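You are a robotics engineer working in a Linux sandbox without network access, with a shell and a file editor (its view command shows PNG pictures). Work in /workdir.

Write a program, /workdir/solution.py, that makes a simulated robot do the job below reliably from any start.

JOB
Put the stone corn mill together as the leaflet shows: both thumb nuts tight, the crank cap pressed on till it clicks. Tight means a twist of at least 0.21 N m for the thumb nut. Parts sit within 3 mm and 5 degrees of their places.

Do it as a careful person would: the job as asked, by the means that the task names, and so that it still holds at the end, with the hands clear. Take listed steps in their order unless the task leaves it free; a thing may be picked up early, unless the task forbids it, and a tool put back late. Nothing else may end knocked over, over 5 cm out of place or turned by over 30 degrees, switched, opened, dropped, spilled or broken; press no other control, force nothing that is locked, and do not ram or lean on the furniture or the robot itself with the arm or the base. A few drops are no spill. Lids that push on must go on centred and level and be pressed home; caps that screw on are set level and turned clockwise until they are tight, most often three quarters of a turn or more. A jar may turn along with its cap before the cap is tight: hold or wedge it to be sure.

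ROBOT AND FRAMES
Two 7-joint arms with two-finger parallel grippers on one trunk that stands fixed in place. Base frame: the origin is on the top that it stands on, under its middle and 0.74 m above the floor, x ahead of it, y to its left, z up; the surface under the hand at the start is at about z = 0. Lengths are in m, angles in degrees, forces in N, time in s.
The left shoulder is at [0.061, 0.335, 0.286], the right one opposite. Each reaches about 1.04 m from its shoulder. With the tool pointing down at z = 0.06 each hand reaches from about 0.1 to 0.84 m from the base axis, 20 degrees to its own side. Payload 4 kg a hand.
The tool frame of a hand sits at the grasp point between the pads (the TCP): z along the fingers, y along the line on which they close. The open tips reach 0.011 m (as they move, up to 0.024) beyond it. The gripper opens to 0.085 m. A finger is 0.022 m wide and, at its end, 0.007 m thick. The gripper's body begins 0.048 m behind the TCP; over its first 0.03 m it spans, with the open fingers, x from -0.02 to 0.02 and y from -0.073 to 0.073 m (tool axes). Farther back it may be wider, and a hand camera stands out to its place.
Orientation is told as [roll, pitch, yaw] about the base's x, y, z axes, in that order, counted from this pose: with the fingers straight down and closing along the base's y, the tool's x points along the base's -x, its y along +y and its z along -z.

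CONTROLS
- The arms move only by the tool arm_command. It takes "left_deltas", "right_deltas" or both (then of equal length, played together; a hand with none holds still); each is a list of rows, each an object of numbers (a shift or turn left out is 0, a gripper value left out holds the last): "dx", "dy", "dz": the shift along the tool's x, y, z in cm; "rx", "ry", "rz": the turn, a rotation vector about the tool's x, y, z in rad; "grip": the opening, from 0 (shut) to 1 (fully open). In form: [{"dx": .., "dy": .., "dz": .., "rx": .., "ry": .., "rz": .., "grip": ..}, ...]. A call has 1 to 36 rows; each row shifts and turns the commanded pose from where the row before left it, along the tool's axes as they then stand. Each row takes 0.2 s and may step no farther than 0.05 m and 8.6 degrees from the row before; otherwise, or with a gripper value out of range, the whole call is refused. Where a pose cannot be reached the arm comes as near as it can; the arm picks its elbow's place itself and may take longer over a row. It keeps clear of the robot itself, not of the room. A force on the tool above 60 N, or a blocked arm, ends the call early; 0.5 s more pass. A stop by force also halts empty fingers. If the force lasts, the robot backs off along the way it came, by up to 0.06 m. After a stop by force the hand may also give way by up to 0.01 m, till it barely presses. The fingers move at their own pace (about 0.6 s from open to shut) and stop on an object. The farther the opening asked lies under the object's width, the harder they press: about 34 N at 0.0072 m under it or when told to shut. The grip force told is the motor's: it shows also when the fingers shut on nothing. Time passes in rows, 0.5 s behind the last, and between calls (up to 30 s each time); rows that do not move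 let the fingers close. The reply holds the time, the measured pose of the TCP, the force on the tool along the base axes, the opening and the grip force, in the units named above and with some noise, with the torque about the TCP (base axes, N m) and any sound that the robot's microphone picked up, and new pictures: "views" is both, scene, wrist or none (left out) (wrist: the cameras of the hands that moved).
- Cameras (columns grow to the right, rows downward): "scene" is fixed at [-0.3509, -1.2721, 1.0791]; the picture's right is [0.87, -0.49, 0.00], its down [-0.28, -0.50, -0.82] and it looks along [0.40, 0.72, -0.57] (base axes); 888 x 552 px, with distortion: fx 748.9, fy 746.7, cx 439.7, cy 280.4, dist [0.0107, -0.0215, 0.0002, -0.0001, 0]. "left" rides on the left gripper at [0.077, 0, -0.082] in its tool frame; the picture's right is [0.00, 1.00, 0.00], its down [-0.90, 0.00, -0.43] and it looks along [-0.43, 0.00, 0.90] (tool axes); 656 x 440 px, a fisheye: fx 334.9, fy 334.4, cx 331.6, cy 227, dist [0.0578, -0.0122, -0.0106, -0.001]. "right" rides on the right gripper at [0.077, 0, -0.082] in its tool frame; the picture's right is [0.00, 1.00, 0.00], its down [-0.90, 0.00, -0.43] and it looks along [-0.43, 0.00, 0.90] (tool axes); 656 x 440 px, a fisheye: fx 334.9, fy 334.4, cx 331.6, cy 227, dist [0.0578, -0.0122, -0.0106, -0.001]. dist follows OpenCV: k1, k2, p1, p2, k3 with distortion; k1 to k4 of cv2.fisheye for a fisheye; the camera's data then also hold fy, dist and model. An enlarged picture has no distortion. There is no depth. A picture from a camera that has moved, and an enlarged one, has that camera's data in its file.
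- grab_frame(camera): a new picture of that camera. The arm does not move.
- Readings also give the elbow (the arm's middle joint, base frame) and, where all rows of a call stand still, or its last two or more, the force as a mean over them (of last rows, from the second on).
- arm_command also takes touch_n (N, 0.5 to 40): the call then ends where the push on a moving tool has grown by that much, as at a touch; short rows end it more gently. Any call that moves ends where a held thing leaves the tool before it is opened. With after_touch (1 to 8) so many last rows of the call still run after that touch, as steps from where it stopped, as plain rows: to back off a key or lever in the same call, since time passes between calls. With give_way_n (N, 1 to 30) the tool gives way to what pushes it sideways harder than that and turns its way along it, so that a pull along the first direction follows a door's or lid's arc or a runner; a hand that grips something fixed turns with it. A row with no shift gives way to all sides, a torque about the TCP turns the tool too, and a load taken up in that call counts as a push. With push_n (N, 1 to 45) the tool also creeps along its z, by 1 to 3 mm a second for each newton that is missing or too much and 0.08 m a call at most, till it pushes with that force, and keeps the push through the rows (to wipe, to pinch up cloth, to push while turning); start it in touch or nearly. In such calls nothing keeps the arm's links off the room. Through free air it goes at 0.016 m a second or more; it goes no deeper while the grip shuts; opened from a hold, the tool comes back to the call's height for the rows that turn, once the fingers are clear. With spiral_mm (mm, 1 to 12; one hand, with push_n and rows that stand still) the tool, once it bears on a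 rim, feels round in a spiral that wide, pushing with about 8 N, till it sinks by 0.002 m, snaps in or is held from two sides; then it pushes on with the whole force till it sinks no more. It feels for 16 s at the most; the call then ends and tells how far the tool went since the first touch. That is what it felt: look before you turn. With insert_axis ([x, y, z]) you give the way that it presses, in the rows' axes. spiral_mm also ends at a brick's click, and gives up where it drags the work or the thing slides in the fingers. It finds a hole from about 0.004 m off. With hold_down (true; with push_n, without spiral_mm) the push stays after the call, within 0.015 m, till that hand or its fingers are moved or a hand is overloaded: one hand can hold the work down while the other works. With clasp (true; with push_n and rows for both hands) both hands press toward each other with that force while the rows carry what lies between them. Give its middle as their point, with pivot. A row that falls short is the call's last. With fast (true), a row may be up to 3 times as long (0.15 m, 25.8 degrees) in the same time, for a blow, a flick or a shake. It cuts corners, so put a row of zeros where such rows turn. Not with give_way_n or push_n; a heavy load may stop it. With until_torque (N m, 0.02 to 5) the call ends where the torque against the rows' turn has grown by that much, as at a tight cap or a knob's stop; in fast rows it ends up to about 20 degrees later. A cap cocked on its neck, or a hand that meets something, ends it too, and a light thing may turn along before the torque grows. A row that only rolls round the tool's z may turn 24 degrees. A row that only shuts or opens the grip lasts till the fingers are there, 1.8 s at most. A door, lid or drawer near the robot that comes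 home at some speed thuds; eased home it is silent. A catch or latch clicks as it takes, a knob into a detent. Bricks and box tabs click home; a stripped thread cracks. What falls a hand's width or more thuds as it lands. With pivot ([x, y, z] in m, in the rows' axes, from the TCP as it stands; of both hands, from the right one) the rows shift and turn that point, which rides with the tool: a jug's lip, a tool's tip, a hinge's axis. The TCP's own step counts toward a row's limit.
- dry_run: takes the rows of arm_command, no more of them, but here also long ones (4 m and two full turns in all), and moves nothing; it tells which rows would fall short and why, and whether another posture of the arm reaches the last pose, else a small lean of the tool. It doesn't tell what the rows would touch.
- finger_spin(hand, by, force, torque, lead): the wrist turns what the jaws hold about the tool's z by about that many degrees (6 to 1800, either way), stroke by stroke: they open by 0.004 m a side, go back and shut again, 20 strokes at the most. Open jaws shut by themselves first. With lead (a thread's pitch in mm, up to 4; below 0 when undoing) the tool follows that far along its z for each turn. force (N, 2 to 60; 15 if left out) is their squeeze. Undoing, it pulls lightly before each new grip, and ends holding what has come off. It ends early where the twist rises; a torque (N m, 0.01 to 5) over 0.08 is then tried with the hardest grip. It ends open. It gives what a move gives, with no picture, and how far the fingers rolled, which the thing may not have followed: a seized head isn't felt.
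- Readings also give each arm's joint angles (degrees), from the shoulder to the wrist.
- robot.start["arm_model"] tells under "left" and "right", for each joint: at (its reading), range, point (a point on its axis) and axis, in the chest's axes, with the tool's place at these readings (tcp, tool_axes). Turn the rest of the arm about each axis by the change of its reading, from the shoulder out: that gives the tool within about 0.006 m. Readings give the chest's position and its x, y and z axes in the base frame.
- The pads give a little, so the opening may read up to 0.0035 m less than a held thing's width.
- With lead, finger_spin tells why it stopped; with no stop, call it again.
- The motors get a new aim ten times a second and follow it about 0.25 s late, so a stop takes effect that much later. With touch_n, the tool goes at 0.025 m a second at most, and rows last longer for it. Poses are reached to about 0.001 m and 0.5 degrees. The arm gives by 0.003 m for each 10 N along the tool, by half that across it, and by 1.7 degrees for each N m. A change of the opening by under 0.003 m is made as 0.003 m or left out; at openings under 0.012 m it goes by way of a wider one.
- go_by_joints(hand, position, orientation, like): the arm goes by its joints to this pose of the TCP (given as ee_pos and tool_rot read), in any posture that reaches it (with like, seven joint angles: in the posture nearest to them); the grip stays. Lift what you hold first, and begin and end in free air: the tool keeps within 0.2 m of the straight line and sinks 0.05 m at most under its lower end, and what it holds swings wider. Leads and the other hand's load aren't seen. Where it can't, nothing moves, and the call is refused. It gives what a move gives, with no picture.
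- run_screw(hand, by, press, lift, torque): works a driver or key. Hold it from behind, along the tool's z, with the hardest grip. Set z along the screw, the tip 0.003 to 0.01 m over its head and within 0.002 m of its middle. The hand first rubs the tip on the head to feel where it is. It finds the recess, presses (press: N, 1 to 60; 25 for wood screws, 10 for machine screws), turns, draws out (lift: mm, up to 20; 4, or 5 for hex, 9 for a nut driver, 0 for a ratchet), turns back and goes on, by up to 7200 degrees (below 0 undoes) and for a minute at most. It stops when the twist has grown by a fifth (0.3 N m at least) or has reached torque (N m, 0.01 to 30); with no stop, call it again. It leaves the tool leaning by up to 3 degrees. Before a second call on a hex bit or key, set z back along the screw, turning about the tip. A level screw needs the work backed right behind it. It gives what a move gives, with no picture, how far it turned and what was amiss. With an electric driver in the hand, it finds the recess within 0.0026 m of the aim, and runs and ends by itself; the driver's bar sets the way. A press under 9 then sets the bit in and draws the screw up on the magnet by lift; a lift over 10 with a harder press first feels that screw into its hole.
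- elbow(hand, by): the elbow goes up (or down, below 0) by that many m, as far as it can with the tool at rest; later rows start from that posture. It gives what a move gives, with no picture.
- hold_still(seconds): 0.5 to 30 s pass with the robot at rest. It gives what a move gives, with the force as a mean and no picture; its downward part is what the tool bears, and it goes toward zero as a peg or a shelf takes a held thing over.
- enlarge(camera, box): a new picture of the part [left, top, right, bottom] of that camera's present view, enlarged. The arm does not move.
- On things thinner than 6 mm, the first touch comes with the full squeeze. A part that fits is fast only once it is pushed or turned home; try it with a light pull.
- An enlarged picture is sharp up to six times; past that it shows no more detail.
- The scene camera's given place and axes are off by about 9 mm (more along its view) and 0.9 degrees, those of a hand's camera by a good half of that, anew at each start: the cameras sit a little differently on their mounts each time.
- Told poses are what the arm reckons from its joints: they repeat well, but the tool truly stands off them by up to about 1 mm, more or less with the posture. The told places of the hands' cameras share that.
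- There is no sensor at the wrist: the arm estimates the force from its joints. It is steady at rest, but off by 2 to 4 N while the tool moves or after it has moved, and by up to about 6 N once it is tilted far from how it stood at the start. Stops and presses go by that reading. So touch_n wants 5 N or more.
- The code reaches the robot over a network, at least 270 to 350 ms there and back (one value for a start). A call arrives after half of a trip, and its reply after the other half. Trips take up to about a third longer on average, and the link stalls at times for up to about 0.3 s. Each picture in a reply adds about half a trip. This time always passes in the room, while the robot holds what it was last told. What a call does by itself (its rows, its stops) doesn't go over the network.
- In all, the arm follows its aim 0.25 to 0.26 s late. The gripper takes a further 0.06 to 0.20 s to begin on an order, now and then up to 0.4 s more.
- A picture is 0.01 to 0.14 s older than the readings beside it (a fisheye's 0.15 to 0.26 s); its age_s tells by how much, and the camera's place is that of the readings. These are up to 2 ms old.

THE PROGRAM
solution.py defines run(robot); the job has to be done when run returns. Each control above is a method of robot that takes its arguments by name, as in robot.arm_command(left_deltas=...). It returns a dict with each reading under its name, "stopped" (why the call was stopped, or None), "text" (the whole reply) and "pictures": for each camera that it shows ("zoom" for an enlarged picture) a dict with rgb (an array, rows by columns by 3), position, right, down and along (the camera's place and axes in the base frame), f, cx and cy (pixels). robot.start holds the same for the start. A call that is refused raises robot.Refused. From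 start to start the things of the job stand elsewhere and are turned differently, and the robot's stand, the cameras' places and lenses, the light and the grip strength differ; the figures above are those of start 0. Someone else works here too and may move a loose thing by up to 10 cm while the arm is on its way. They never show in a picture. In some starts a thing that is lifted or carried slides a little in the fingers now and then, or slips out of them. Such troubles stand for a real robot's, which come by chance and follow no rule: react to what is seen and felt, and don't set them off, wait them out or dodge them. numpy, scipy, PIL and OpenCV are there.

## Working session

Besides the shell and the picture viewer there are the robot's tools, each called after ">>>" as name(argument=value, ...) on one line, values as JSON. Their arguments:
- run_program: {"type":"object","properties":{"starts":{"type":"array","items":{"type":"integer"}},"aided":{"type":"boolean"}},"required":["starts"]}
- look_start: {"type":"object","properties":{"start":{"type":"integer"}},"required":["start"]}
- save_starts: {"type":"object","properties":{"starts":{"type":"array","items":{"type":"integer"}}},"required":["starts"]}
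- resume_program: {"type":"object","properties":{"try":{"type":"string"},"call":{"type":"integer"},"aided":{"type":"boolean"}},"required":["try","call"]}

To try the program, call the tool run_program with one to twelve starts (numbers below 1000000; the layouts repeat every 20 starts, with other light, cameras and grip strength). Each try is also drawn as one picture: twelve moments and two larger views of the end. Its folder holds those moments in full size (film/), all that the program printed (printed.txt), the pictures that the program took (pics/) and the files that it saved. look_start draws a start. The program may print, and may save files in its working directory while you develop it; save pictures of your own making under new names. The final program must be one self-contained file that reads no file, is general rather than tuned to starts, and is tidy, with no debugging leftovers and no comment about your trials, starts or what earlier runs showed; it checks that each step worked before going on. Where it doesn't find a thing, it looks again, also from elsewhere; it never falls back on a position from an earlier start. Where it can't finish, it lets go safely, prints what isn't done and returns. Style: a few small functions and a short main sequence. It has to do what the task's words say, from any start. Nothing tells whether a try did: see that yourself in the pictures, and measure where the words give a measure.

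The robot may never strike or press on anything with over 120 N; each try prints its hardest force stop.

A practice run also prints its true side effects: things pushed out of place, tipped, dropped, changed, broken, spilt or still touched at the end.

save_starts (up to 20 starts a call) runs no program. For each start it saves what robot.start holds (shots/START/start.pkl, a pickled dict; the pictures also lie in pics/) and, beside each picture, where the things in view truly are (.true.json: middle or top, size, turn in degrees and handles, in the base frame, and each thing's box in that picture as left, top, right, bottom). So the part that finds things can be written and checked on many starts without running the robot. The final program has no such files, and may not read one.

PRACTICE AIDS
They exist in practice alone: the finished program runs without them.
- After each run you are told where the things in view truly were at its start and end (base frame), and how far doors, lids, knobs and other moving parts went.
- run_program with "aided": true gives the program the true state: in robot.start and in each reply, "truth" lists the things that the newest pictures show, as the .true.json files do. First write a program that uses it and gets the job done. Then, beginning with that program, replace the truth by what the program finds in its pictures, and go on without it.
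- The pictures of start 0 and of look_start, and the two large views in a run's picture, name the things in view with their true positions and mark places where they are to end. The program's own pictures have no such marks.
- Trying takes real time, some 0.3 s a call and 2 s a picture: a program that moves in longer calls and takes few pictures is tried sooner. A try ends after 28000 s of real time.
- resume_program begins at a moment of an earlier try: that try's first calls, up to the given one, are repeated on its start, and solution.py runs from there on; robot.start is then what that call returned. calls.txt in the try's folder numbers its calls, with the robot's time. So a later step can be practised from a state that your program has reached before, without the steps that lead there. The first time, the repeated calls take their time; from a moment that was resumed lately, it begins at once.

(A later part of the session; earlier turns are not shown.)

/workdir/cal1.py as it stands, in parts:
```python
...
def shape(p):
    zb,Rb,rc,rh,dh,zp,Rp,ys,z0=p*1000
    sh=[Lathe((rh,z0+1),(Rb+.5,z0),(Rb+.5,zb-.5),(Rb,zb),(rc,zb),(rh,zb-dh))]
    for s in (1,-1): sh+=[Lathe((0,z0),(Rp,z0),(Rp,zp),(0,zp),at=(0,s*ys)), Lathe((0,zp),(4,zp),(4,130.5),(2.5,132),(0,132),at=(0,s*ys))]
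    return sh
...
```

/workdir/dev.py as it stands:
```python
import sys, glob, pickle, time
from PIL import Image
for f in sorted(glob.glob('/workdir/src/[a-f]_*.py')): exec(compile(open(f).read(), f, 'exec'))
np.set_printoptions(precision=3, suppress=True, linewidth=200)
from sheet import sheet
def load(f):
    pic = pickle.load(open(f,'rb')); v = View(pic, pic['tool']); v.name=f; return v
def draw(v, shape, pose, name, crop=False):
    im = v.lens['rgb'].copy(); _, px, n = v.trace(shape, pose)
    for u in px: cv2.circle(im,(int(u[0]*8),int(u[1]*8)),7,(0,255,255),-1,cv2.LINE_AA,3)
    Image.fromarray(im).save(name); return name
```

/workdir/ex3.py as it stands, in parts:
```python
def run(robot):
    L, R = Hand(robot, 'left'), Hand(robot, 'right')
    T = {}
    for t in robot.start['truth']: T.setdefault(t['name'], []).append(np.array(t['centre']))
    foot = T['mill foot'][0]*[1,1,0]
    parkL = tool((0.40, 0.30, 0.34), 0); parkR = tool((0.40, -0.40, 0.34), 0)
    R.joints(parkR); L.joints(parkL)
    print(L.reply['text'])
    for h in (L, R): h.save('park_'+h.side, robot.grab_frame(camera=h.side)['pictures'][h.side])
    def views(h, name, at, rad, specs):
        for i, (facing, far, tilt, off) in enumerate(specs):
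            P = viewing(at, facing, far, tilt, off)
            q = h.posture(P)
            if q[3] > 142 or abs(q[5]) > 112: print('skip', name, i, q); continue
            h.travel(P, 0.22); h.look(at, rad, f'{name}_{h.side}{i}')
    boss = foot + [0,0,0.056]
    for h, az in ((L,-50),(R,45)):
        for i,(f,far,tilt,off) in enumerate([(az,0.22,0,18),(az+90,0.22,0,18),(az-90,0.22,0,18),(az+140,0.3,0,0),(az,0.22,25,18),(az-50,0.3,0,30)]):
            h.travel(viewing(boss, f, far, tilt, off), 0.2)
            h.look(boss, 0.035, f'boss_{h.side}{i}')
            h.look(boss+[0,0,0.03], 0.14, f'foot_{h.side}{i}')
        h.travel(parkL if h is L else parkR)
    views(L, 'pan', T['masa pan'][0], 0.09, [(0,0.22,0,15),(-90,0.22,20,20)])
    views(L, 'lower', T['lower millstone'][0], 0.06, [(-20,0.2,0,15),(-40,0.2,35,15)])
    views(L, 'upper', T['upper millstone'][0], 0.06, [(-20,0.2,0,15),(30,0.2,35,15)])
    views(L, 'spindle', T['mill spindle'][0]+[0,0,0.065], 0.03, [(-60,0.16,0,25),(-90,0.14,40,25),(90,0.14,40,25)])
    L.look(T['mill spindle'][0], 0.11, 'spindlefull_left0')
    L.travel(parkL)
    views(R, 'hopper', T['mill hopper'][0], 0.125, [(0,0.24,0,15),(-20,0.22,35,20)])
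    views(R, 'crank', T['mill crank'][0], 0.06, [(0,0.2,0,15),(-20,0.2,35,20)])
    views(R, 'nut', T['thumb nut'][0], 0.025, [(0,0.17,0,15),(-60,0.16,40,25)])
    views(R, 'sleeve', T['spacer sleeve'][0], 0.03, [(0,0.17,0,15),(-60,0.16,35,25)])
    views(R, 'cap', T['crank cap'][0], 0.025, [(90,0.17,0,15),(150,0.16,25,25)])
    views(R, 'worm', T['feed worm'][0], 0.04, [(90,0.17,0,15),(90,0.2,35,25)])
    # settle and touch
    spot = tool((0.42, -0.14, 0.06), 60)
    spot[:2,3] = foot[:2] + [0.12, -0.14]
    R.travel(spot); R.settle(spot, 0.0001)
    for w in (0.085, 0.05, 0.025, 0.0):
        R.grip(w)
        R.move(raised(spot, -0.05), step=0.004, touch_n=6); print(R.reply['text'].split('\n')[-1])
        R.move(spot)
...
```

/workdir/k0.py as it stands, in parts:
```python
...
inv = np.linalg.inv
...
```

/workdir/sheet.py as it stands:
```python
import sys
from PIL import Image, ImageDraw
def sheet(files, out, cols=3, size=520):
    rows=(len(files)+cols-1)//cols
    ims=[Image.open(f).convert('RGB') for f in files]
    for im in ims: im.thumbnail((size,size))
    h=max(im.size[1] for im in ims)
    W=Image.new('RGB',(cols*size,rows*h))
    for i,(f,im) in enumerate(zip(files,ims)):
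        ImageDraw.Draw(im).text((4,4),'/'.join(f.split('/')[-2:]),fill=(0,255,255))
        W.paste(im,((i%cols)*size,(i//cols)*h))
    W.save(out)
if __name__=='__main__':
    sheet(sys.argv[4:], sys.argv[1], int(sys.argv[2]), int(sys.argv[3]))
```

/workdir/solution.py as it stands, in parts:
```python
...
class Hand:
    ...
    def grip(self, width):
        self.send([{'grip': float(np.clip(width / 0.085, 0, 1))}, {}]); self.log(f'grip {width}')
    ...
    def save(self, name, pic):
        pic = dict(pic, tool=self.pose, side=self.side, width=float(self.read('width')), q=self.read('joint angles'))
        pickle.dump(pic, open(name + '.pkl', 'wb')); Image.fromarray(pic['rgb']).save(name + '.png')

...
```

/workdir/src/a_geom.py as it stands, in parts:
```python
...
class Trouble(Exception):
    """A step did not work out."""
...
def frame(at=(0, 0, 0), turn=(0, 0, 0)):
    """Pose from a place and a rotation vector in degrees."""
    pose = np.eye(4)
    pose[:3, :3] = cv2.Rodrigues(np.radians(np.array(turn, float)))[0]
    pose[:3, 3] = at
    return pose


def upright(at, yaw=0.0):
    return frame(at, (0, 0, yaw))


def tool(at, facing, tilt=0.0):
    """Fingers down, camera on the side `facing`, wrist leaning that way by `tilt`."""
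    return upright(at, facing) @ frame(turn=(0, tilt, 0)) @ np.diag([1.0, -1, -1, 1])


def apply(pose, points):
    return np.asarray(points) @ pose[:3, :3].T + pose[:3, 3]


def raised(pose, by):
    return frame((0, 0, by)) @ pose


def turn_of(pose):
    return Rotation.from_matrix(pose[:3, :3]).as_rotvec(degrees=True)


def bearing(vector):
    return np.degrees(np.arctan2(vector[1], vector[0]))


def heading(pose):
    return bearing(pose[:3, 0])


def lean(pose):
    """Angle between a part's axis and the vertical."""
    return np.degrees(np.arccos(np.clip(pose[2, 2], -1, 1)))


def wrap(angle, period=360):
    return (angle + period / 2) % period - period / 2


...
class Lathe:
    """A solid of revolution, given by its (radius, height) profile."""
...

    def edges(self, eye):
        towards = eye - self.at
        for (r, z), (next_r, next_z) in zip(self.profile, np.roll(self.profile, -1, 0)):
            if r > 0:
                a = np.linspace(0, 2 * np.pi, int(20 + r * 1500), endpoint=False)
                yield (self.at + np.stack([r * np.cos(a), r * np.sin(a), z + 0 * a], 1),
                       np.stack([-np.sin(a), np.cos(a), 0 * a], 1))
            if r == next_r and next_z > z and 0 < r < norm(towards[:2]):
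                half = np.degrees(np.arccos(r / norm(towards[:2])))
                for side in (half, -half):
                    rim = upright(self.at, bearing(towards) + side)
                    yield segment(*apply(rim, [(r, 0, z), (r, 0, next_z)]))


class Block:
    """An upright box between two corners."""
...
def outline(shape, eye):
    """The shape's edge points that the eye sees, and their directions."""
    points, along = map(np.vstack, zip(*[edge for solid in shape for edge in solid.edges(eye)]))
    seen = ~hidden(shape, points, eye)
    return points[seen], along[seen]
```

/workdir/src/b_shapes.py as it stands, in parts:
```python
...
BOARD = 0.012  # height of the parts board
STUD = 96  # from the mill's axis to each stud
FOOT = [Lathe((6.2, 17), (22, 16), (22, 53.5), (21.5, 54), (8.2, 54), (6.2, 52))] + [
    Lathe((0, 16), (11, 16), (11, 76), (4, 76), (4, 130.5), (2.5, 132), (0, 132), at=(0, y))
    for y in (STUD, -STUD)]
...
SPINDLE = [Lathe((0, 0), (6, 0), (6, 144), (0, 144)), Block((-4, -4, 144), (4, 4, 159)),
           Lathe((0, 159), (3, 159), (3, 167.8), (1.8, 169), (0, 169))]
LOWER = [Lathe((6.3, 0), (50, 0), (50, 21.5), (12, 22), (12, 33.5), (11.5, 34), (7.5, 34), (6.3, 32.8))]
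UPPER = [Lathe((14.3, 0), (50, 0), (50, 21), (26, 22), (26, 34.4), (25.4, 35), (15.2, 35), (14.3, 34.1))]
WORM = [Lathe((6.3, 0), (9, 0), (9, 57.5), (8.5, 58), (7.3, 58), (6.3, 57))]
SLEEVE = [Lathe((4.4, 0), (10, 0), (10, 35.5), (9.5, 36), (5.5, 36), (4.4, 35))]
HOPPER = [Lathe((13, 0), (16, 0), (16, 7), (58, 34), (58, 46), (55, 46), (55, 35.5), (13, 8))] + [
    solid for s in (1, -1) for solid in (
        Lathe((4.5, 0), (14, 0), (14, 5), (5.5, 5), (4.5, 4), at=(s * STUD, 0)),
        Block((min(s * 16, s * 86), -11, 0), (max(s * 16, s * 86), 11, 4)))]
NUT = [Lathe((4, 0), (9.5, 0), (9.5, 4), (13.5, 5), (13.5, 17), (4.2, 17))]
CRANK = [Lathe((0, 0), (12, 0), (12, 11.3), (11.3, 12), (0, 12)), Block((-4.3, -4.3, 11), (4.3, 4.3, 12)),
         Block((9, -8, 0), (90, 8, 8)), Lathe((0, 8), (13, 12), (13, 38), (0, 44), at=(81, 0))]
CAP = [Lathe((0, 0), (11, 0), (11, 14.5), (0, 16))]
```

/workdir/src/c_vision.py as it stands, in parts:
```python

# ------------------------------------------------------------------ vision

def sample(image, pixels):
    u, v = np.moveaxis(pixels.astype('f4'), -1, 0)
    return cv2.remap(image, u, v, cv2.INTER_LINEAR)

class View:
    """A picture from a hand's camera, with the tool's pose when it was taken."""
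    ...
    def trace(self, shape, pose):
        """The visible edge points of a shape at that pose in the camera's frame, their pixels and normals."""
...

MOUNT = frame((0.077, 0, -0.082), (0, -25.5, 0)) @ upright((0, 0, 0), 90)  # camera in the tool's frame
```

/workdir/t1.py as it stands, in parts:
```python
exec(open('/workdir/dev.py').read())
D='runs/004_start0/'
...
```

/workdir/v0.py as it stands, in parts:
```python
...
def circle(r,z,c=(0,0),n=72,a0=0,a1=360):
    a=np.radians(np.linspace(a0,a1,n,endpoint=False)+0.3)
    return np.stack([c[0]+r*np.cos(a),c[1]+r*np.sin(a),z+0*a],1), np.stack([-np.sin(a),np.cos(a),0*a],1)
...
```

View /workdir/v/a.png

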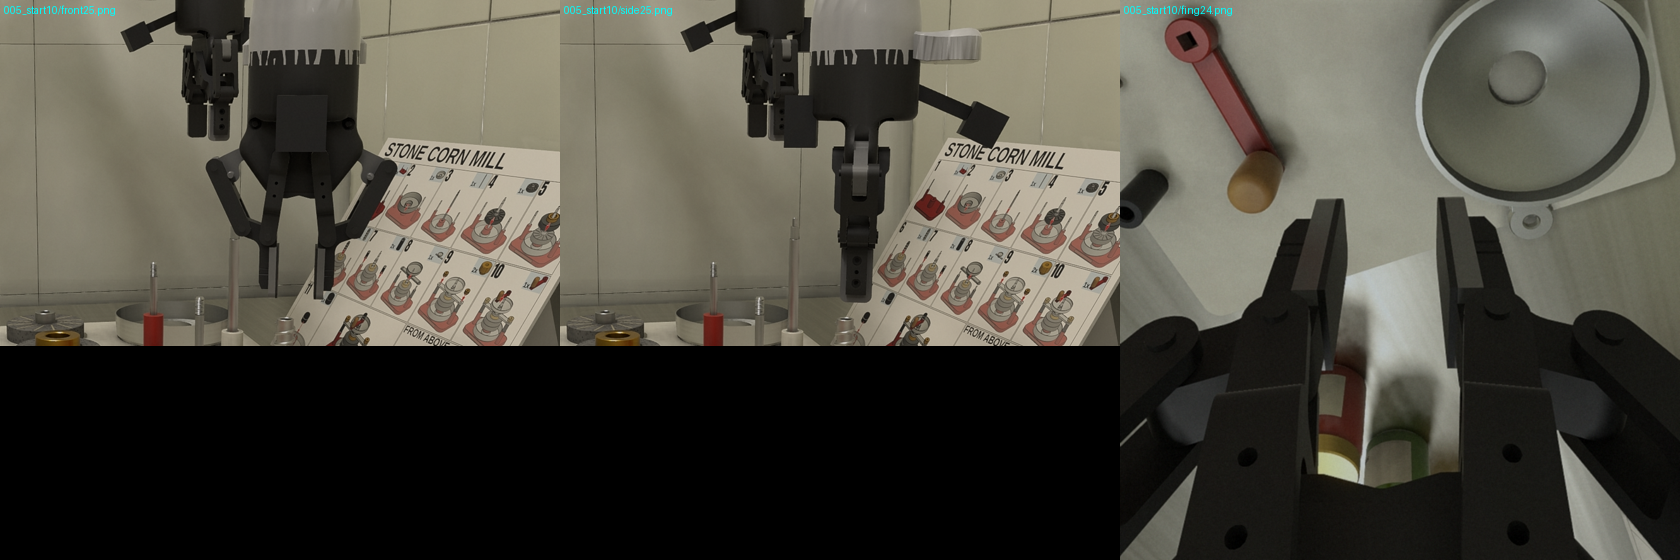

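```bash
cd /workdir && python3 - <<'E'
import re
s=open('src/c_vision.py').read()
s=s.replace("\n\nMOUNT = frame((0.077, 0, -0.082), (0, -25.5, 0)) @ upright((0, 0, 0), 90)  # camera in the tool's frame\n","")
s=s.replace("# ------------------------------------------------------------------ vision\n","# ------------------------------------------------------------------ vision\n\nMOUNT = frame((0.077, 0, -0.082), (0, -25.5, 0)) @ upright((0, 0, 0), 90)  # camera in the tool's frame\n\n")
open('src/c_vision.py','w').write(s)
E
cat >> src/b_shapes.py <<'E'


@dataclass(eq=False)
class Part:
    """A loose part: how it is gripped and where it belongs (mm, in its own frame and the foot's)."""
    name: str
    shape: list
    seat: tuple  # where its base belongs
    entry: float  # how far above the seat it first meets what it goes on to
    width: float  # where the fingers close on it
    grip: tuple  # how far down the fingertips reach
    tilts: tuple = (0, 10, 20, 30, 40)
    facings: tuple = tuple(range(0, 360, 15))
    yaws: tuple = ()  # its headings on the seat; none if it is round
    pose: np.ndarray = None


def parts():
    """The parts in the leaflet's order."""
    return [
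        Part('pan', PAN, (0, 0, 16), 38, 50, (0, 0, 4), tilts=(0, 10)),
        Part('spindle', SPINDLE, (0, 0, 16), 38, 12, (0, 0, 114), tilts=(0,), yaws=(0, 90, 180, 270)),
        Part('lower stone', LOWER, (0, 0, 54), 131, 24, (0, 0, 23.5), tilts=(30, 35)),
        Part('upper stone', UPPER, (0, 0, 76), 109, 52, (0, 0, 23.5), tilts=(30, 35)),
        Part('worm', WORM, (0, 0, 88), 97, 23, (0, 0, 36), tilts=(0,)),
        Part('left sleeve', SLEEVE, (0, STUD, 76), 56, 20, (0, 0, 16)),
        Part('right sleeve', SLEEVE, (0, -STUD, 76), 56, 20, (0, 0, 16)),
        Part('hopper', HOPPER, (0, 0, 112), 73, 4, (0, 56.5, 36.5), tilts=(0,), facings=(0, 180), yaws=(90, 270)),
        Part('left nut', NUT, (0, STUD, 117), 15, 27, (0, 0, 6), tilts=(0,)),
        Part('right nut', NUT, (0, -STUD, 117), 15, 27, (0, 0, 6), tilts=(0,)),
        Part('crank', CRANK, (0, 0, 160), 25, 24, (0, 0, 1.5), tilts=(0,), facings=(0, 180), yaws=(180,)),
        Part('cap', CAP, (0, 0, 173), 12, 22, (0, 0, 3))]
E
cat > src/d_hand.py <<'E'


# ------------------------------------------------------------------ arms

def tip(width):
    """How far the fingertips reach beyond the TCP at that opening."""
    return 0.011 + 0.95 * (np.sqrt(0.0571 ** 2 - (width / 2 - 0.0049) ** 2) - 0.043)


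def gripper(width):
    """The hand as boxes in the tool's frame: the fingers and their links, then the body and camera."""
    half, end = width * 500, tip(width) * 1000
    finger = [(11, half, half + 8, end - 37, end), (14, half + 2, half + 22, end - 54, end - 37),
              (18, min(half + 2, 12), min(half + 40, 73), -70, end - 54)]
    return [Block((-x, min(s * a, s * b), back), (x, max(s * a, s * b), front))
            for s in (1, -1) for x, a, b, back, front in finger] + [
        Block((-18, -66, -100), (18, 66, -48)), Block((-38, -38, -180), (38, 38, -100)),
        Block((64, -18, -115), (100, 18, -81))]


class Hand:
    def __init__(self, robot, side):
        self.robot, self.side, self.reply = robot, side, robot.start
        self.sign = 1 if side == 'left' else -1
        self.shoulder = np.array([0.06, 0.33 * self.sign, 0.286])
        self.lens = View(robot.start['pictures'][side], None)
        self.mount = MOUNT  # refined by calibrate
        self.mill = None  # the foot's pose as this arm reckons it

    def call(self, control, **arguments):
        self.reply = getattr(self.robot, control)(**arguments)
        return self.reply['stopped']

    def read(self, name):
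        return np.array(self.reply[f'{self.side}_{name}'])

    @property
    def pose(self):
        pose = frame(self.read('ee_pos'))
        pose[:3, :3] = Rotation.from_euler('xyz', self.read('tool_rot'), degrees=True).as_matrix() * (-1, 1, -1)
        return pose

    def posture(self, pose):
        """The joint angles that reach a pose with the elbow up."""
        upper, fore = 0.4208, 0.3144
        wrist = apply(pose, (0, 0, -0.3095)) - self.shoulder
        far = np.clip(norm(wrist), 0.11, 0.735)
        lift = np.degrees(np.arccos(wrist[2] / norm(wrist))
                          - np.arccos((upper ** 2 + far ** 2 - fore ** 2) / (2 * upper * far)))
        bend = np.degrees(np.arccos((far ** 2 - upper ** 2 - fore ** 2) / (2 * upper * fore)))
        rest = inv(upright((0, 0, 0), bearing(wrist)) @ frame(turn=(0, lift + bend, 0))) @ pose
        roll, pitch = bearing(rest[:, 2]), lean(rest)
        spin = bearing((-rest[2, 0], rest[2, 1]))
        return wrap(np.array([-self.sign * bearing(wrist), lift, 0, bend,
                              self.sign * roll, pitch, self.sign * (spin + 180)]))

    def strain(self, pose):
        """How near a pose brings the arm to its limits: 1 is too near."""
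        angles = self.posture(pose)
        return max(abs(angles[3] - 86) / 55, angles[5] / 110, abs(angles[6]) / 155, abs(angles[4]) / 80)

    def line(self, start, end, step):
        """Poses along a straight line; the hand turns the way that the wrist allows."""
        arm = [bearing(pose[:3, 3] - self.shoulder) for pose in (start, end)]
        spin = wrap(heading(end) - arm[1]) + arm[1] - wrap(heading(start) - arm[0]) - arm[0]
        rest = turn_of(inv(start) @ upright((0, 0, 0), -spin) @ end)
        shift = end[:3, 3] - start[:3, 3]
        count = int(max(norm(shift) / step, (abs(spin) + norm(rest)) / 8)) + 1
        return [upright(start[:3, 3] + share * shift, share * spin) @ frame(-start[:3, 3]) @ start
                @ frame(turn=share * rest) for share in np.arange(1, count + 1) / count]

    def send(self, rows, **options):
        for first in range(0, len(rows), 36):
            if self.call('arm_command', **{f'{self.side}_deltas': rows[first:first + 36]}, **options):
                break
        return self.reply['stopped']

    def move(self, *goals, step=0.03, **options):
        """Go through the goals, with a short rest at each; returns why it was stopped."""
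        path = [self.pose]
        for goal in goals:
            path += self.line(path[-1], goal, step) + [goal]
        steps = [inv(a) @ b for a, b in zip(path, path[1:])]
        return self.send([dict(zip(('dx', 'dy', 'dz', 'rx', 'ry', 'rz'),
                                   map(float, (*s[:3, 3] * 100, *np.radians(turn_of(s)))))) for s in steps], **options)

    def go(self, *goals, step=0.03):
        """A move through free air, which has to arrive."""
        stopped = self.move(*goals, step=step)
        miss = inv(goals[-1]) @ self.pose
        if stopped or norm(miss[:3, 3]) > 0.005 or norm(turn_of(miss)) > 3:
            raise Trouble(f'the {self.side} arm did not arrive ({stopped or "out of reach"})')

    def swing(self, pose):
        """Go by the joints, into the elbow-up posture."""
        angles = Rotation.from_matrix(pose[:3, :3] * (-1, 1, -1)).as_euler('xyz', degrees=True)
        self.call('go_by_joints', hand=self.side, position=pose[:3, 3].tolist(), orientation=angles.tolist(),
                  like=self.posture(pose).tolist())

    def set_fingers(self, width):
        self.send([{'grip': float(np.clip(width / 0.085, 0, 1))}, {}])

    def look(self, shape=None, pose=None, margin=0.01):
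        """A picture of all that the camera sees, or an enlarged one of a shape at that pose."""
        if shape is None:
            picture = self.robot.grab_frame(camera=self.side)['pictures'][self.side]
        else:
            seen = inv(self.pose @ self.mount) @ pose
            points = apply(seen, outline(shape, inv(seen)[:3, 3])[0])
            pixels, rim = self.lens.pixels(points), margin / norm(points, axis=1).mean() * self.lens.lens['f']
            box = np.clip([pixels.min(0) - rim, pixels.max(0) + rim], 0, self.lens.rgb.shape[1::-1])
            if (box[1] - box[0]).min() < 20:
                return self.look()
            picture = self.robot.enlarge(camera=self.side, box=box.astype(int).ravel().tolist())['pictures']['zoom']
        return View(picture, self.pose, gripper(self.read('width'))[:7])
E
cat > src/e_plan.py <<'E'


# ------------------------------------------------------------------ planning

def posts(shape, pose):
    """A shape as upright cylinders: rows of x, y, radius and top."""
    rows = []
    for solid in shape:
        centres, radii = solid.discs()
        centres = apply(pose, centres)
        rows += [np.c_[centres[:, :2], radii, centres[:, 2] + radii * np.sin(np.radians(lean(pose)))]]
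    return np.vstack(rows)


def skin(shape):
    """Points on a shape that stand for it when looking for collisions."""
    return np.vstack([solid.skin() for solid in shape])


class Bench:
    """What is known of the mill, the parts and the things around them."""

    def __init__(self, robot):
        self.hands = [Hand(robot, 'left'), Hand(robot, 'right')]
        self.parts, self.mill = parts(), None

    def obstacles(self, but=None):
        things = [(FOOT + FIXTURES, self.mill)] + [
            (part.shape, part.pose) for part in self.parts if part is not but and part.pose is not None]
        return np.vstack([posts(*thing) for thing in things] + [ROBOT])

    def gaps(self, points, obstacles):
        """For each point and obstacle, how far the point is beside it and above it."""
        beside = norm(points[:, None, :2] - obstacles[:, :2], axis=2) - obstacles[:, 2]
        return beside, points[:, 2:] - obstacles[:, 3]

    def clearance(self, points, obstacles):
        return np.maximum(*self.gaps(points, obstacles)).min()

    def travel(self, hand, goal, load=None):
        """Rise over all that lies on the way, cross over and come down to the goal."""
        start, obstacles = hand.pose, self.obstacles(but=load)
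        points = skin(gripper(hand.read('width')))
        if load:
            points = np.vstack([points, apply(inv(start) @ load.pose, skin(load.shape))])
        height = max(start[2, 3], goal[2, 3])
        for pose in [start] + hand.line(start, goal, 0.02):
            beside, above = self.gaps(apply(pose, points), obstacles)
            height = max(height, pose[2, 3] + 0.015 - above[beside < 0.015].min(initial=1))
        hand.go(raised(start, height - start[2, 3]), raised(goal, height - goal[2, 3]), goal)

    def choose(self, part, seats):
        """The hand, grasp and seat that leave the most room, both where the part is and where it goes."""
        obstacles, points = self.obstacles(but=part), skin(gripper(part.width / 1000 + 2 * GAPE))

        def cost(hand, pose):
            strain = max(hand.strain(pose), hand.strain(raised(pose, 0.08)))
            if strain > 1:
                return np.inf
            room = self.clearance(apply(pose, points), obstacles)
            return np.inf if room < 0.001 else strain ** 4 + (hand.posture(pose)[6] / 130) ** 2 + 0.004 / room

        options = []
        for hand in self.hands:
            for tilt in part.tilts:
                taking = {f: cost(hand, part.pose @ grasp(part, f, tilt)) for f in part.facings}
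                for facing in sorted(taking, key=taking.get)[:None if part.yaws else 1]:
                    hold = grasp(part, facing, tilt)
                    options += [(taking[facing] + cost(hand, seat @ hold) + tilt / 40, hand, hold, seat)
                                for seat in seats(hand) if taking[facing] < np.inf]
        best = min(options, key=lambda option: option[0], default=[np.inf])
        return best[1:] if best[0] < np.inf else None


def grasp(part, facing, tilt):
    """The tool's pose in the part's frame."""
    sine = np.sin(np.radians(tilt))
    at = np.array(part.grip) / 1000 + (0, 0, 0.011 * (1 - sine) * sine)
    return tool(at, facing, tilt) @ frame((-0.011 * sine, 0, -tip(part.width / 1000)))


def seats(part, mill):
    """The poses in which a part is at home."""
    return [mill @ upright(np.array(part.seat) / 1000, yaw) for yaw in part.yaws or range(0, 360, 15)]
E
python3 - <<'E'
s=open('/workdir/src/a_geom.py').read()
s=s.replace('''    def edges(self, eye):
        towards = eye - self.at
''','''    def discs(self):
        return self.at + self.profile[:, 1:] * (0, 0, 1), self.profile[:, 0]

    def skin(self):
        a = np.radians(np.arange(0, 360, 30))
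        return np.vstack([self.at + np.stack([r * np.cos(a), r * np.sin(a), z + 0 * a], 1) for r, z in self.profile])

    def edges(self, eye):
        towards = eye - self.at
''')
s=s.replace('''    def edges(self, eye):
        (x0, y0, z0), (x1, y1, z1) = self.low, self.high
''','''    def grid(self, spacing):
        counts = np.ceil((self.high - self.low) / spacing).astype(int) + 1
        return np.stack(np.meshgrid(*map(np.linspace, self.low, self.high, counts)), -1).reshape(-1, 3)

    def discs(self):
        points = self.grid(0.012)
        return points, np.full(len(points), 0.001)

    def skin(self):
        points = self.grid((0.014, 0.014, 0.04))
        return points[((points == self.low) | (points == self.high)).any(1)]

    def edges(self, eye):
        (x0, y0, z0), (x1, y1, z1) = self.low, self.high
''')
open('/workdir/src/a_geom.py','w').write(s)
s=open('/workdir/src/b_shapes.py').read()
s=s.replace('''PAN = [''','''FIXTURES = [Lathe((0, 0), (r, 0), (r, top), at=at) for at, r, top in (
    [((110, 165), 11, 35), ((30, 165), 8, 20), ((-130, -160), 6, 16), ((-130, -210), 6, 16)]  # on the board
    + [((-120, -495), 35, 62), ((-100, -585), 35, 62), ((0, 0), 75, 16), ((0, 60), 80, 16), ((0, -60), 80, 16)]
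    + [((240 + 0.5 * z, y), 50, z) for z in (50, 120, 190, 255) for y in range(-330, 331, 60)])]  # the leaflet
ROBOT = np.array([(0.06, 0.33, 0.055, 0.4), (0.06, -0.33, 0.055, 0.4), (0, 0, 0.07, 0.4)])
GAPE = 0.006  # room on each side of a part when the fingers come or go
PAN = [''',1)
open('/workdir/src/b_shapes.py','w').write(s)
E
cat > t2.py <<'E'
exec(open('/workdir/dev.py').read())
import json
NAMES={'pan':'masa pan','spindle':'mill spindle','lower stone':'lower millstone','upper stone':'upper millstone','worm':'feed worm','sleeve':'spacer sleeve','hopper':'mill hopper','nut':'thumb nut','crank':'mill crank','cap':'crank cap'}
class R: pass
for n in range(20):
    r=R(); r.start=pickle.load(open(f'shots/{n}/start.pkl','rb'))
    things={}
    for f in glob.glob(f'shots/{n}/pics/*.true.json'):
        for t in json.load(open(f))['things']: things[(t['name'],*t['centre'])]=t
    things=list(things.values())
    b=Bench(r); foot=[t for t in things if t['name']=='mill foot'][0]; b.mill=upright((*foot['centre'][:2],BOARD))
    for p in b.parts:
        key=NAMES[p.name.replace('left ','').replace('right ','')]
        c=[t for t in things if t['name']==key]
        if not c: print('missing',key); continue
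        t=c[0]; things.remove(t)
        p.pose=upright((*t['centre'][:2],BOARD),t['yaw'])
        if p.name=='crank': p.pose=p.pose@frame((-0.041,0,0))
    out=[]; t0=time.time()
    for p in b.parts:
        if p.pose is None: continue
        c=b.choose(p,lambda h:seats(p,b.mill))
        if c is None: out.append(f'{p.name[:7]}:NONE{p.pose[:2,3]}'); p.pose=seats(p,b.mill)[0]; continue
        h,hold,seat=c; A=p.pose@hold; B=seat@hold
        out.append(f'{p.name[-4:]}:{h.side[0]}{180-lean(hold):.0f}/{h.posture(A)[6]:.0f}/{h.posture(B)[6]:.0f}')
        p.pose=seat
    print(n,' '.join(out),f'{time.time()-t0:.1f}s')
E
python3 t2.py
```

```text
0 pan:l0/-24/-5 ndle:l0/4/-20 tone:l35/-10/-52 tone:l35/-19/-55 worm:r0/6/2 eeve:l0/-49/4 eeve:l0/16/4 pper:r0/87/52 left nu:NONE[ 0.281 -0.338]  nut:r0/42/28 rank:r0/75/-43 cap:l0/55/-5 8.9s
1 pan:l0/-3/2 ndle:r0/-2/3 tone:l35/-4/53 tone:r35/40/37 worm:r0/6/3 eeve:r10/-1/-6 eeve:l0/-58/-3 pper:r0/-87/41  nut:l0/-58/9  nut:r0/-12/31 rank:l0/19/122 cap:r0/6/3 9.1s
2 pan:l0/-1/-5 ndle:l0/4/-20 tone:l35/-9/-52 tone:l35/-19/-55 worm:l0/-4/-5 eeve:l0/13/4 eeve:r0/-44/-2 pper:r0/-4/41  nut:l0/89/19  nut:l0/11/4 crank:NONE[ 0.297 -0.361] cap:l0/2/-5 7.4s
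3 pan:l0/-0/-6 ndle:l0/7/-21 tone:l35/-0/42 tone:r35/54/-46 worm:r0/7/-7 eeve:r0/11/1 eeve:l0/4/2 pper:r0/79/43 left nu:NONE[ 0.292 -0.355] right n:NONE[ 0.215 -0.357] rank:l0/-79/-51 cap:l20/41/60 7.4s
4 pan:l0/7/-5 ndle:l0/4/-20 tone:l35/-10/-52 tone:l35/-19/-55 worm:r0/-5/2 eeve:l0/-27/4 eeve:l0/10/4 pper:r0/-89/41  nut:l0/13/19  nut:r0/-0/28 crank:NONE[ 0.312 -0.365] cap:l0/23/-5 7.9s
5 pan:l0/37/-5 ndle:l0/4/-20 tone:l35/-8/-52 tone:l35/-19/-55 worm:r0/5/2 eeve:r30/4/65 eeve:l0/-13/4 pper:r0/40/52  nut:l0/-39/19  nut:r0/43/28 rank:r0/75/-43 cap:r0/18/2 6.6s
6 pan:l0/6/-5 ndle:l0/4/-20 tone:l35/-6/-52 tone:l35/-19/-55 worm:r0/-17/2 eeve:l0/16/4 eeve:l0/-3/4 pper:r0/87/52  nut:r0/2/9 right n:NONE[ 0.267 -0.378] rank:r0/52/-43 cap:l0/-2/-5 6.6s
7 pan:l0/4/-5 ndle:l0/4/-20 tone:l35/1/-52 tone:l35/-11/-55 worm:r0/20/2 eeve:r0/35/-6 eeve:l0/1/4 pper:r0/-76/41  nut:l0/-6/19 right n:NONE[ 0.223 -0.356] rank:l0/104/-50 cap:r30/0/-72 7.5s
8 pan:l0/-4/2 ndle:r0/-2/3 tone:l35/-1/53 tone:l35/-23/56 worm:r0/-9/3 eeve:l0/-13/-6 eeve:r20/3/-32 pper:r0/-87/41  nut:l0/13/9 right n:NONE[ 0.178 -0.414] rank:r0/-4/-42 cap:l0/42/2 6.6s
9 pan:l0/1/-5 ndle:l0/4/-20 tone:l35/-0/-52 tone:l35/-19/-55 worm:r0/-22/2 eeve:l0/-34/4 eeve:l0/-37/4 pper:r0/87/52  nut:l0/66/19 right n:NONE[ 0.302 -0.375] rank:l0/114/-50 cap:r10/30/2 7.6s
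10 pan:l0/4/-5 ndle:l0/19/-5 tone:l35/-10/-52 tone:l35/-19/-55 worm:l0/6/-5 eeve:l0/44/4 eeve:l0/-27/4 pper:r0/78/41  nut:l0/13/19  nut:l0/-27/4 rank:l0/23/130 cap:r0/28/2 7.7s
11 pan:l0/-4/-1 ndle:l0/10/-16 tone:l35/-1/47 tone:l35/-15/-50 worm:l0/-20/-1 eeve:l0/-35/-6 eeve:l0/0/7 pper:r0/80/47 left nu:NONE[ 0.31  -0.332]  nut:l0/12/7 rank:l0/87/-46 cap:l0/-13/-1 7.0s
12 pan:l0/2/5 ndle:l0/16/-10 tone:l35/-0/-47 tone:l35/14/-49 worm:r0/5/-3 eeve:r30/-1/59 eeve:l0/24/-1 pper:r0/86/48  nut:l0/-46/14  nut:l0/1/-1 rank:l0/-91/-55 cap:r10/38/-2 7.7s
13 pan:l0/-21/-1 ndle:l0/14/-16 tone:l35/-13/38 tone:l35/-8/-42 worm:l0/16/-1 eeve:l0/55/-4 eeve:l0/2/6 pper:r0/73/39  nut:l0/8/26  nut:l0/70/6 crank:NONE[ 0.149 -0.31 ] cap:l10/21/-1 7.6s
14 pan:l0/-4/-5 ndle:l0/19/-5 tone:l35/-2/-52 tone:l35/-19/-55 worm:l0/-23/-5 eeve:l0/0/4 eeve:r0/-3/-2 pper:r0/87/52  nut:l0/50/19  nut:r0/-29/28 rank:r0/75/-43 cap:l0/5/-5 7.6s
15 pan:l0/-2/-6 ndle:l0/7/-21 tone:l35/-0/42 tone:l35/2/-47 worm:r0/-22/-7 eeve:l0/25/4 eeve:l0/-11/2 pper:r0/79/43  nut:l0/-34/19  nut:l0/79/2 rank:l0/-111/-51 cap:l0/-2/-6 7.5s
16 pan:l0/-9/-6 ndle:l0/7/-21 tone:l35/-1/42 tone:l35/6/-47 worm:l0/-17/-6 eeve:l0/-12/4 eeve:r20/-6/-44 pper:r0/79/43  nut:l0/88/19  nut:l0/9/2 rank:l0/-2/-51 cap:l0/1/-6 6.7s
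17 pan:l0/7/4 ndle:r0/-10/-1 tone:l35/-13/62 tone:r35/35/40 worm:r0/-1/14 eeve:r0/1/2 eeve:l0/1/-1 pper:r0/-76/63  nut:l0/114/10 right n:NONE[ 0.231 -0.488] rank:r0/95/-31 cap:r20/-4/-52 6.4s
18 pan:l0/-4/-6 ndle:l0/7/-21 tone:l35/-0/42 tone:l35/-9/-47 worm:l0/13/-6 eeve:l0/-3/4 eeve:l0/39/2 pper:r0/5/43  nut:l0/-29/19  nut:l0/-56/2 rank:l0/17/129 cap:l10/44/-5 7.5s
19 pan:l0/-10/-5 ndle:l0/8/-20 tone:l35/-12/39 tone:l35/-9/41 worm:l0/-1/10 eeve:l0/12/-7 eeve:l0/-35/-0 pper:r0/69/40  nut:l0/40/38  nut:l0/3/15 rank:l0/-75/-35 cap:r10/60/-48 7.2s
```

```bash
cd /workdir && cat > src/f_job.py <<'E'


# ------------------------------------------------------------------ the job

def park(bench, hand):
    bench.travel(hand, tool((0.42, hand.sign * 0.40 - 0.08 + 0.5 * bench.mill[1, 3], 0.34), 0))


def calibrate(bench, hand):
    """Find the foot, and the camera's true place on the hand, from views all round the foot."""
    hand.mill, views = bench.mill, []
    for turn, height in ((0, 0.25), (0, 0.17), (-85, 0.17), (85, 0.17)):
        at = hand.mill[:3, 3] + (0, 0, height - BOARD)
        bench.travel(hand, tool(at, bearing(at - hand.shoulder) + turn))
        views += [hand.look([solid], hand.mill, 0.012) for solid in FOOT] if views else [hand.look()]
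        mount, mill = hand.mount, hand.mill
        values, quality = fit(FOOT, views, lambda v, view: inv(view.tool @ mount @ frame(v[:3], v[3:6]))
                              @ mill @ upright((*v[6:8], 0), v[8]), [0.005] * 3 + [0.6] * 3 + [0.01, 0.01, 1], 0.012)
        hand.mount, hand.mill = mount @ frame(values[:3], values[3:6]), mill @ upright((*values[6:8], 0), values[8])
        note('calibrate', quality, values[:3] * 1000, values[3:6], hand.mill[:3, 3], heading(hand.mill))
    if quality < 0.3:
        raise Trouble('the foot was not recognised')
    bench.mill = hand.mill


def locate(hand, shape, pose, reach=0.008):
    """The exact pose of a thing that stands near that pose, or None."""
    view = hand.look(shape, pose, reach + 0.004)
    values, quality = fit(shape, [view], lambda v, view: inv(view.tool @ hand.mount) @ pose @ upright((*v[:2], 0), v[2]),
                          [reach, reach, 5], reach)
    note('locate', quality, values[:2] * 1000, values[2])
    return pose @ upright((*values[:2], 0), values[2]) if quality > 0.3 else None


def in_hand(hand, part, held):
    """The pose of the held part in the tool's frame, which was `held` when last seen."""
    pads = frame((0, 0, tip(part.width / 1000) - 0.005))

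    def slid(v):
        return pads @ frame(v[:3], v[3:]) @ inv(pads) @ held

    view = hand.look(part.shape, hand.pose @ held, 0.008)
    values, quality = fit(part.shape, [view], lambda v, view: inv(hand.mount) @ slid(v),
                          [0.002, 0.0005, 0.003, 1, 4, 3], 0.005)
    note('in hand', quality, values[:3] * 1000, values[3:])
    return slid(values)


def pick(bench, hand, part, hold):
    """Take the part up; returns its pose in the tool's frame."""
    width = part.width / 1000
    hand.set_fingers(width + 2 * GAPE)
    bench.travel(hand, raised(part.pose @ hold, 0.03 + max(0, posts(part.shape, np.eye(4))[:, 3].max() - part.grip[2] / 1000)))
    part.pose = locate(hand, part.shape, part.pose)
    if part.pose is None:
        raise Trouble(f'the {part.name} is not where it was')
    hand.go(raised(part.pose @ hold, 0.012))
    hand.move(part.pose @ hold, touch_n=10)
    hand.set_fingers(0)
    held = inv(hand.pose) @ part.pose
    note('held', held[:3, 3] * 1000)
    in_hand(hand, part, held)
    hand.go(raised(hand.pose, 0.045 if part.name == 'spindle' else 0.02), step=0.01)
    held = in_hand(hand, part, held)
    part.pose = hand.pose @ held
    return held


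def lower(hand, part, held, seat):
    """Slide the held part down to its seat, feeling for the way where it catches."""
    def missing():
        return (hand.pose @ held)[2, 3] - seat[2, 3]

    goal = raised(seat, -0.003) @ inv(held)
    for _ in range(4):
        hand.move(goal, touch_n=9)
        note('missing', missing() * 1000)
        if missing() < 0.0015:
            return
        hand.send([{}], push_n=10, spiral_mm=4, insert_axis=(-hand.pose[2, :3]).tolist())
        note('missing', missing() * 1000)
        goal = raised(hand.pose, -missing() - 0.003)
    raise Trouble(f'the {part.name} does not go down')


def fit_part(bench, part):
    plan = bench.choose(part, lambda hand: seats(part, hand.mill))
    if plan is None:
        raise Trouble(f'no way to take the {part.name}')
    hand, hold, seat = plan
    for other in bench.hands:
        if other is not hand:
            park(bench, other)
    held = pick(bench, hand, part, hold)
    above = raised(seat, part.entry / 1000 + 0.012)
    bench.travel(hand, above @ inv(held), part)
    held = in_hand(hand, part, held)
    hand.go(raised(above, -0.007) @ inv(held))
    lower(hand, part, held, seat)
    hand.set_fingers(part.width / 1000 + 2 * GAPE)
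    part.pose = seat
    hand.go(raised(hand.pose, part.entry / 1000 + 0.03))
    locate(hand, part.shape, seat, 0.004)
    return hand
E
cat > src/y_debug.py <<'E'


# ================================================================== development only
import pickle, os, time, json
from PIL import Image
np.set_printoptions(precision=2, suppress=True, linewidth=220)
CALLS = [0]
def note(*a):
    print('   ', *[np.round(x, 4 if np.max(np.abs(x)) < 1 and np.ndim(x) else 2).tolist() if not isinstance(x, str) and x is not None else x for x in a])
_call = Hand.call
def call(self, control, **k):
    s = _call(self, control, **k); CALLS[0] += 1
    r = self.reply
    rows = k.get(self.side + '_deltas', [])
    opts = {a: b for a, b in k.items() if not a.endswith('deltas') and a not in ('like', 'position', 'orientation', 'hand', 'insert_axis')}
    if rows and 'grip' in rows[0]: opts['grip'] = round(rows[0]['grip'] * 85, 1)
    extra = {a: b for a, b in r.items() if not a.startswith(('left_', 'right_', 'chest')) and a not in ('text', 'clock', 'pictures', 'truth', 'stopped', 'arm_model')}
    if VERBOSE or s or extra or opts:
        print(f"#{CALLS[0]} t{r['clock']:.0f} {self.side[0]} {'' if control == 'arm_command' else control}{opts or ''} p{(self.read('ee_pos') * 1000).round(1).tolist()} F{self.read('ft_force').round().astype(int).tolist()} w{self.read('width') * 1000:.1f} q{self.read('joint angles').round().astype(int).tolist()} {s or ''} {extra or ''}")
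    if 'spiral_mm' in k or control == 'finger_spin': print('    TEXT', [l for l in r['text'].split('\n') if not l.startswith(('left_', 'right_', 'chest', 'clock'))])
    return s
Hand.call = call
_look = Hand.look
def look(self, *a, **k):
    n = CALLS[0]; v = _look(self, *a, **k)
    if CALLS[0] == n: CALLS[0] += 1
    v.n, v.side, v.mount, v.width = CALLS[0], self.side, self.mount, float(self.read('width'))
    pickle.dump(dict(v.lens, tool=v.tool, side=self.side, mount=self.mount, width=v.width, n=v.n), open(f'v{v.n:03d}.pkl', 'wb'))
    return v
Hand.look = look
_fit = fit
def fit(shape, views, place, slack, reach):
    values, q = _fit(shape, views, place, slack, reach)
    v = views[-1]; im = v.lens['rgb'].copy(); pose = place(values, v)
    for u in v.trace(shape, pose)[1]: cv2.circle(im, (int(u[0] * 8), int(u[1] * 8)), 7, (0, 255, 255), -1, cv2.LINE_AA, 3)
    Image.fromarray(im).save(f'o{v.n:03d}.jpg', quality=88)
    name = [k for k, s in globals().items() if s is shape and k.isupper()]
    pickle.dump(dict(shape=name, pose=pose, start=place(0 * values, v), q=q, slack=slack), open(f'f{v.n:03d}.pkl', 'wb'))
    print(f'    (o{v.n:03d})', end='')
    return values, q
NAMES = {'pan': 'masa pan', 'spindle': 'mill spindle', 'lower stone': 'lower millstone', 'upper stone': 'upper millstone', 'worm': 'feed worm', 'sleeve': 'spacer sleeve', 'hopper': 'mill hopper', 'nut': 'thumb nut', 'crank': 'mill crank', 'cap': 'crank cap'}
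def from_truth(bench, things):
    things = list(things)
    foot = [t for t in things if t['name'] == 'mill foot'][0]; bench.mill = upright((*foot['centre'][:2], BOARD))
    for p in bench.parts:
        c = [t for t in things if t['name'] == NAMES[p.name.replace('left ', '').replace('right ', '')]]
        if not c: print('missing', p.name); continue
        t = c[0]; things.remove(t)
        p.pose = upright((*t['centre'][:2], BOARD), t['yaw'])
        if p.name == 'crank': p.pose = p.pose @ frame((-0.041, 0, 0))
def save_state(bench, name):
    pickle.dump(dict(calls=CALLS[0], mill=bench.mill, poses=[p.pose for p in bench.parts], hands=[(h.mount, h.mill) for h in bench.hands], lens=[h.lens.lens for h in bench.hands]), open(f'state_{name}.pkl', 'wb'))
    print(f'== state {name} after call {CALLS[0]}')
def load_state(robot, path):
    s = pickle.load(open(path, 'rb'))
    robot.start['pictures'] = dict(zip(('left', 'right'), s['lens']))
    bench = Bench(robot); bench.mill = s['mill']; CALLS[0] = s['calls']
    for p, x in zip(bench.parts, s['poses']): p.pose = x
    for h, x in zip(bench.hands, s['hands']): h.mount, h.mill = x
    return bench
VERBOSE = True
E
cat > m1.py <<'E'
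def run(robot):
    bench = Bench(robot)
    from_truth(bench, robot.start['truth'])
    for hand in bench.hands[::-1]:
        hand.swing(tool((0.40, 0.35 * hand.sign - 0.05, 0.34), 0))
    for hand in bench.hands[::-1]:
        calibrate(bench, hand)
        park(bench, hand)
    save_state(bench, 0)
    for i, part in enumerate(bench.parts[:8]):
        print('=====', part.name)
        fit_part(bench, part)
        save_state(bench, i + 1)
E
cat > build.sh <<'E'
#!/bin/bash
# build.sh main.py : development build
cat src/[a-h]_*.py src/y_debug.py "$1" > solution.py
python3 -m py_compile solution.py
E
chmod +x build.sh; ./build.sh m1.py
```

```text
(no output)
```

>>> run_program(starts=[0], aided=true)

```text
start 0: the program crashed; ended at 180 s after 69 calls; force stops 0; side effects: none; picture: runs/006_start0/film.png
truly, at the start (base frame, m): masa pan middle [0.52, 0.31, 0.027], turned -158.0 degrees; mill spindle middle [0.482, 0.125, 0.097], turned -90.0 degrees; lower millstone middle [0.277, 0.275, 0.029], turned -90.0 degrees; upper millstone middle [0.277, 0.14, 0.03], turned -90.0 degrees; feed worm middle [0.503, -0.019, 0.041], turned 131.0 degrees; spacer sleeve middle [0.376, -0.242, 0.03], turned -102.0 degrees; spacer sleeve middle [0.223, -0.338, 0.03], turned 103.0 degrees; mill hopper middle [0.462, -0.302, 0.035], turned -90.0 degrees; mill crank middle [0.332, -0.297, 0.034], turned -90.0 degrees; thumb nut middle [0.281, -0.338, 0.021], turned 169.0 degrees; thumb nut middle [0.311, -0.396, 0.021], turned 57.0 degrees; crank cap middle [0.25, -0.087, 0.02], turned -166.0 degrees; mill foot middle [0.372, -0.04, 0.078], turned -90.0 degrees; mill leaflet middle [0.663, -0.078, 0.133], turned -88.0 degrees; white parts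 board middle [0.372, -0.04, 0.024], turned -90.0 degrees; red salsa jar middle [0.252, -0.535, 0.036], turned -100.0 degrees
truly, at the end (base frame, m): masa pan middle [0.372, -0.038, 0.045], turned 135.0 degrees; mill spindle middle [0.372, -0.04, 0.115], turned -82.0 degrees; lower millstone middle [0.277, 0.275, 0.029], turned -90.0 degrees; upper millstone middle [0.277, 0.14, 0.03], turned -90.0 degrees; feed worm middle [0.503, -0.019, 0.041], turned 131.0 degrees; spacer sleeve middle [0.376, -0.242, 0.03], turned -102.0 degrees; spacer sleeve middle [0.223, -0.338, 0.03], turned 103.0 degrees; mill hopper middle [0.462, -0.302, 0.035], turned -90.0 degrees; mill crank middle [0.332, -0.297, 0.034], turned -90.0 degrees; thumb nut middle [0.281, -0.338, 0.021], turned 169.0 degrees; thumb nut middle [0.311, -0.396, 0.021], turned 57.0 degrees; crank cap middle [0.25, -0.087, 0.02], turned -166.0 degrees; mill foot middle [0.372, -0.04, 0.078], turned -90.0 degrees; white parts board middle [0.372, -0.04, 0.024], turned -90.0 degrees; mill leaflet middle [0.663, -0.078, 0.133], turned -88.0 degrees; red salsa jar middle [0.252, -0.535, 0.036], turned -100.0 degrees
3 l  p[372.4, -40.3, 216.6] F[-1, -1, -1] w11.8 q[48, 28, -2, 86, 1, 66, -20]  {"left joints allow a turn about the tool's z of": [250.0, -210.0]}
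    (o063)    in hand 0.8 [0.0851, -0.0148, -0.0899] [0.0417, -0.0399, -0.1581]
#64 t155 l  p[372.6, -41.0, 210.3] F[-1, -1, -1] w11.8 q[48, 29, -2, 86, 1, 65, -20]  {"left joints allow a turn about the tool's z of": [250.0, -210.0]}
#65 t158 l {'touch_n': 9} p[372.3, -41.4, 169.2] F[-1, 1, 2] w11.8 q[48, 31, -2, 91, 2, 58, -20] stopped in row 3 (left hand): the force on the tool changed by as much as was asked; the commanded pose now lies on the row's line, as far along as the tool got {"left joints allow a turn about the tool's z of": [250.0, -210.0], 'stopped in row 3 (left hand)': "the force on the tool changed by as much as was asked; the commanded pose now lies on the row's line, as far along as the tool got"}
    missing 2.26
#66 t175 l {'push_n': 10, 'spiral_mm': 4} p[370.3, -41.6, 168.4] F[2, 0, 6] w11.8 q[49, 31, -2, 91, 2, 57, -24]  {"left joints allow a turn about the tool's z of": [250.0, -200.0], 'the left tool went since the first touch': [-0.0018, -0.0002, -0.0004]}
    TEXT ["left joints allow a turn about the tool's z of: [250.0, -200.0]", 'the left tool went since the first touch: [-0.0018, -0.0002, -0.0004]']
    missing 1.47
#67 t177 l {'touch_n': 9} p[370.8, -42.1, 168.4] F[1, 2, 14] w11.8 q[49, 31, -2, 91, 2, 57, -24]  {"left joints allow a turn about the tool's z of": [250.0, -200.0]}
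    missing 1.47
#68 t178 l {'grip': 24.0} p[370.6, -41.9, 168.4] F[1, -1, 0] w23.9 q[49, 31, -2, 91, 2, 57, -24]  {"left joints allow a turn about the tool's z of": [250.0, -200.0]}
#69 t180 l  p[369.0, -40.9, 228.4] F[0, 1, 2] w23.9 q[49, 27, -2, 86, 1, 67, -23]  {"left joints allow a turn about the tool's z of": [250.0, -210.0]}
Traceback (most recent call last):
  File "solution.py", line 701, in run
    fit_part(bench, part)
    ~~~~~~~~^^^^^^^^^^^^^
  File "solution.py", line 626, in fit_part
    hand.go(raised(hand.pose, part.entry / 1000 + 0.03))
    ~~~~~~~^^^^^^^^^^^^^^^^^^^^^^^^^^^^^^^^^^^^^^^^^^^^^
  File "solution.py", line 417, in go
    raise Trouble(f'the {self.side} arm did not arrive ({stopped or "out of reach"})')
<run_path>.Trouble: the left arm did not arrive (out of reach)
```

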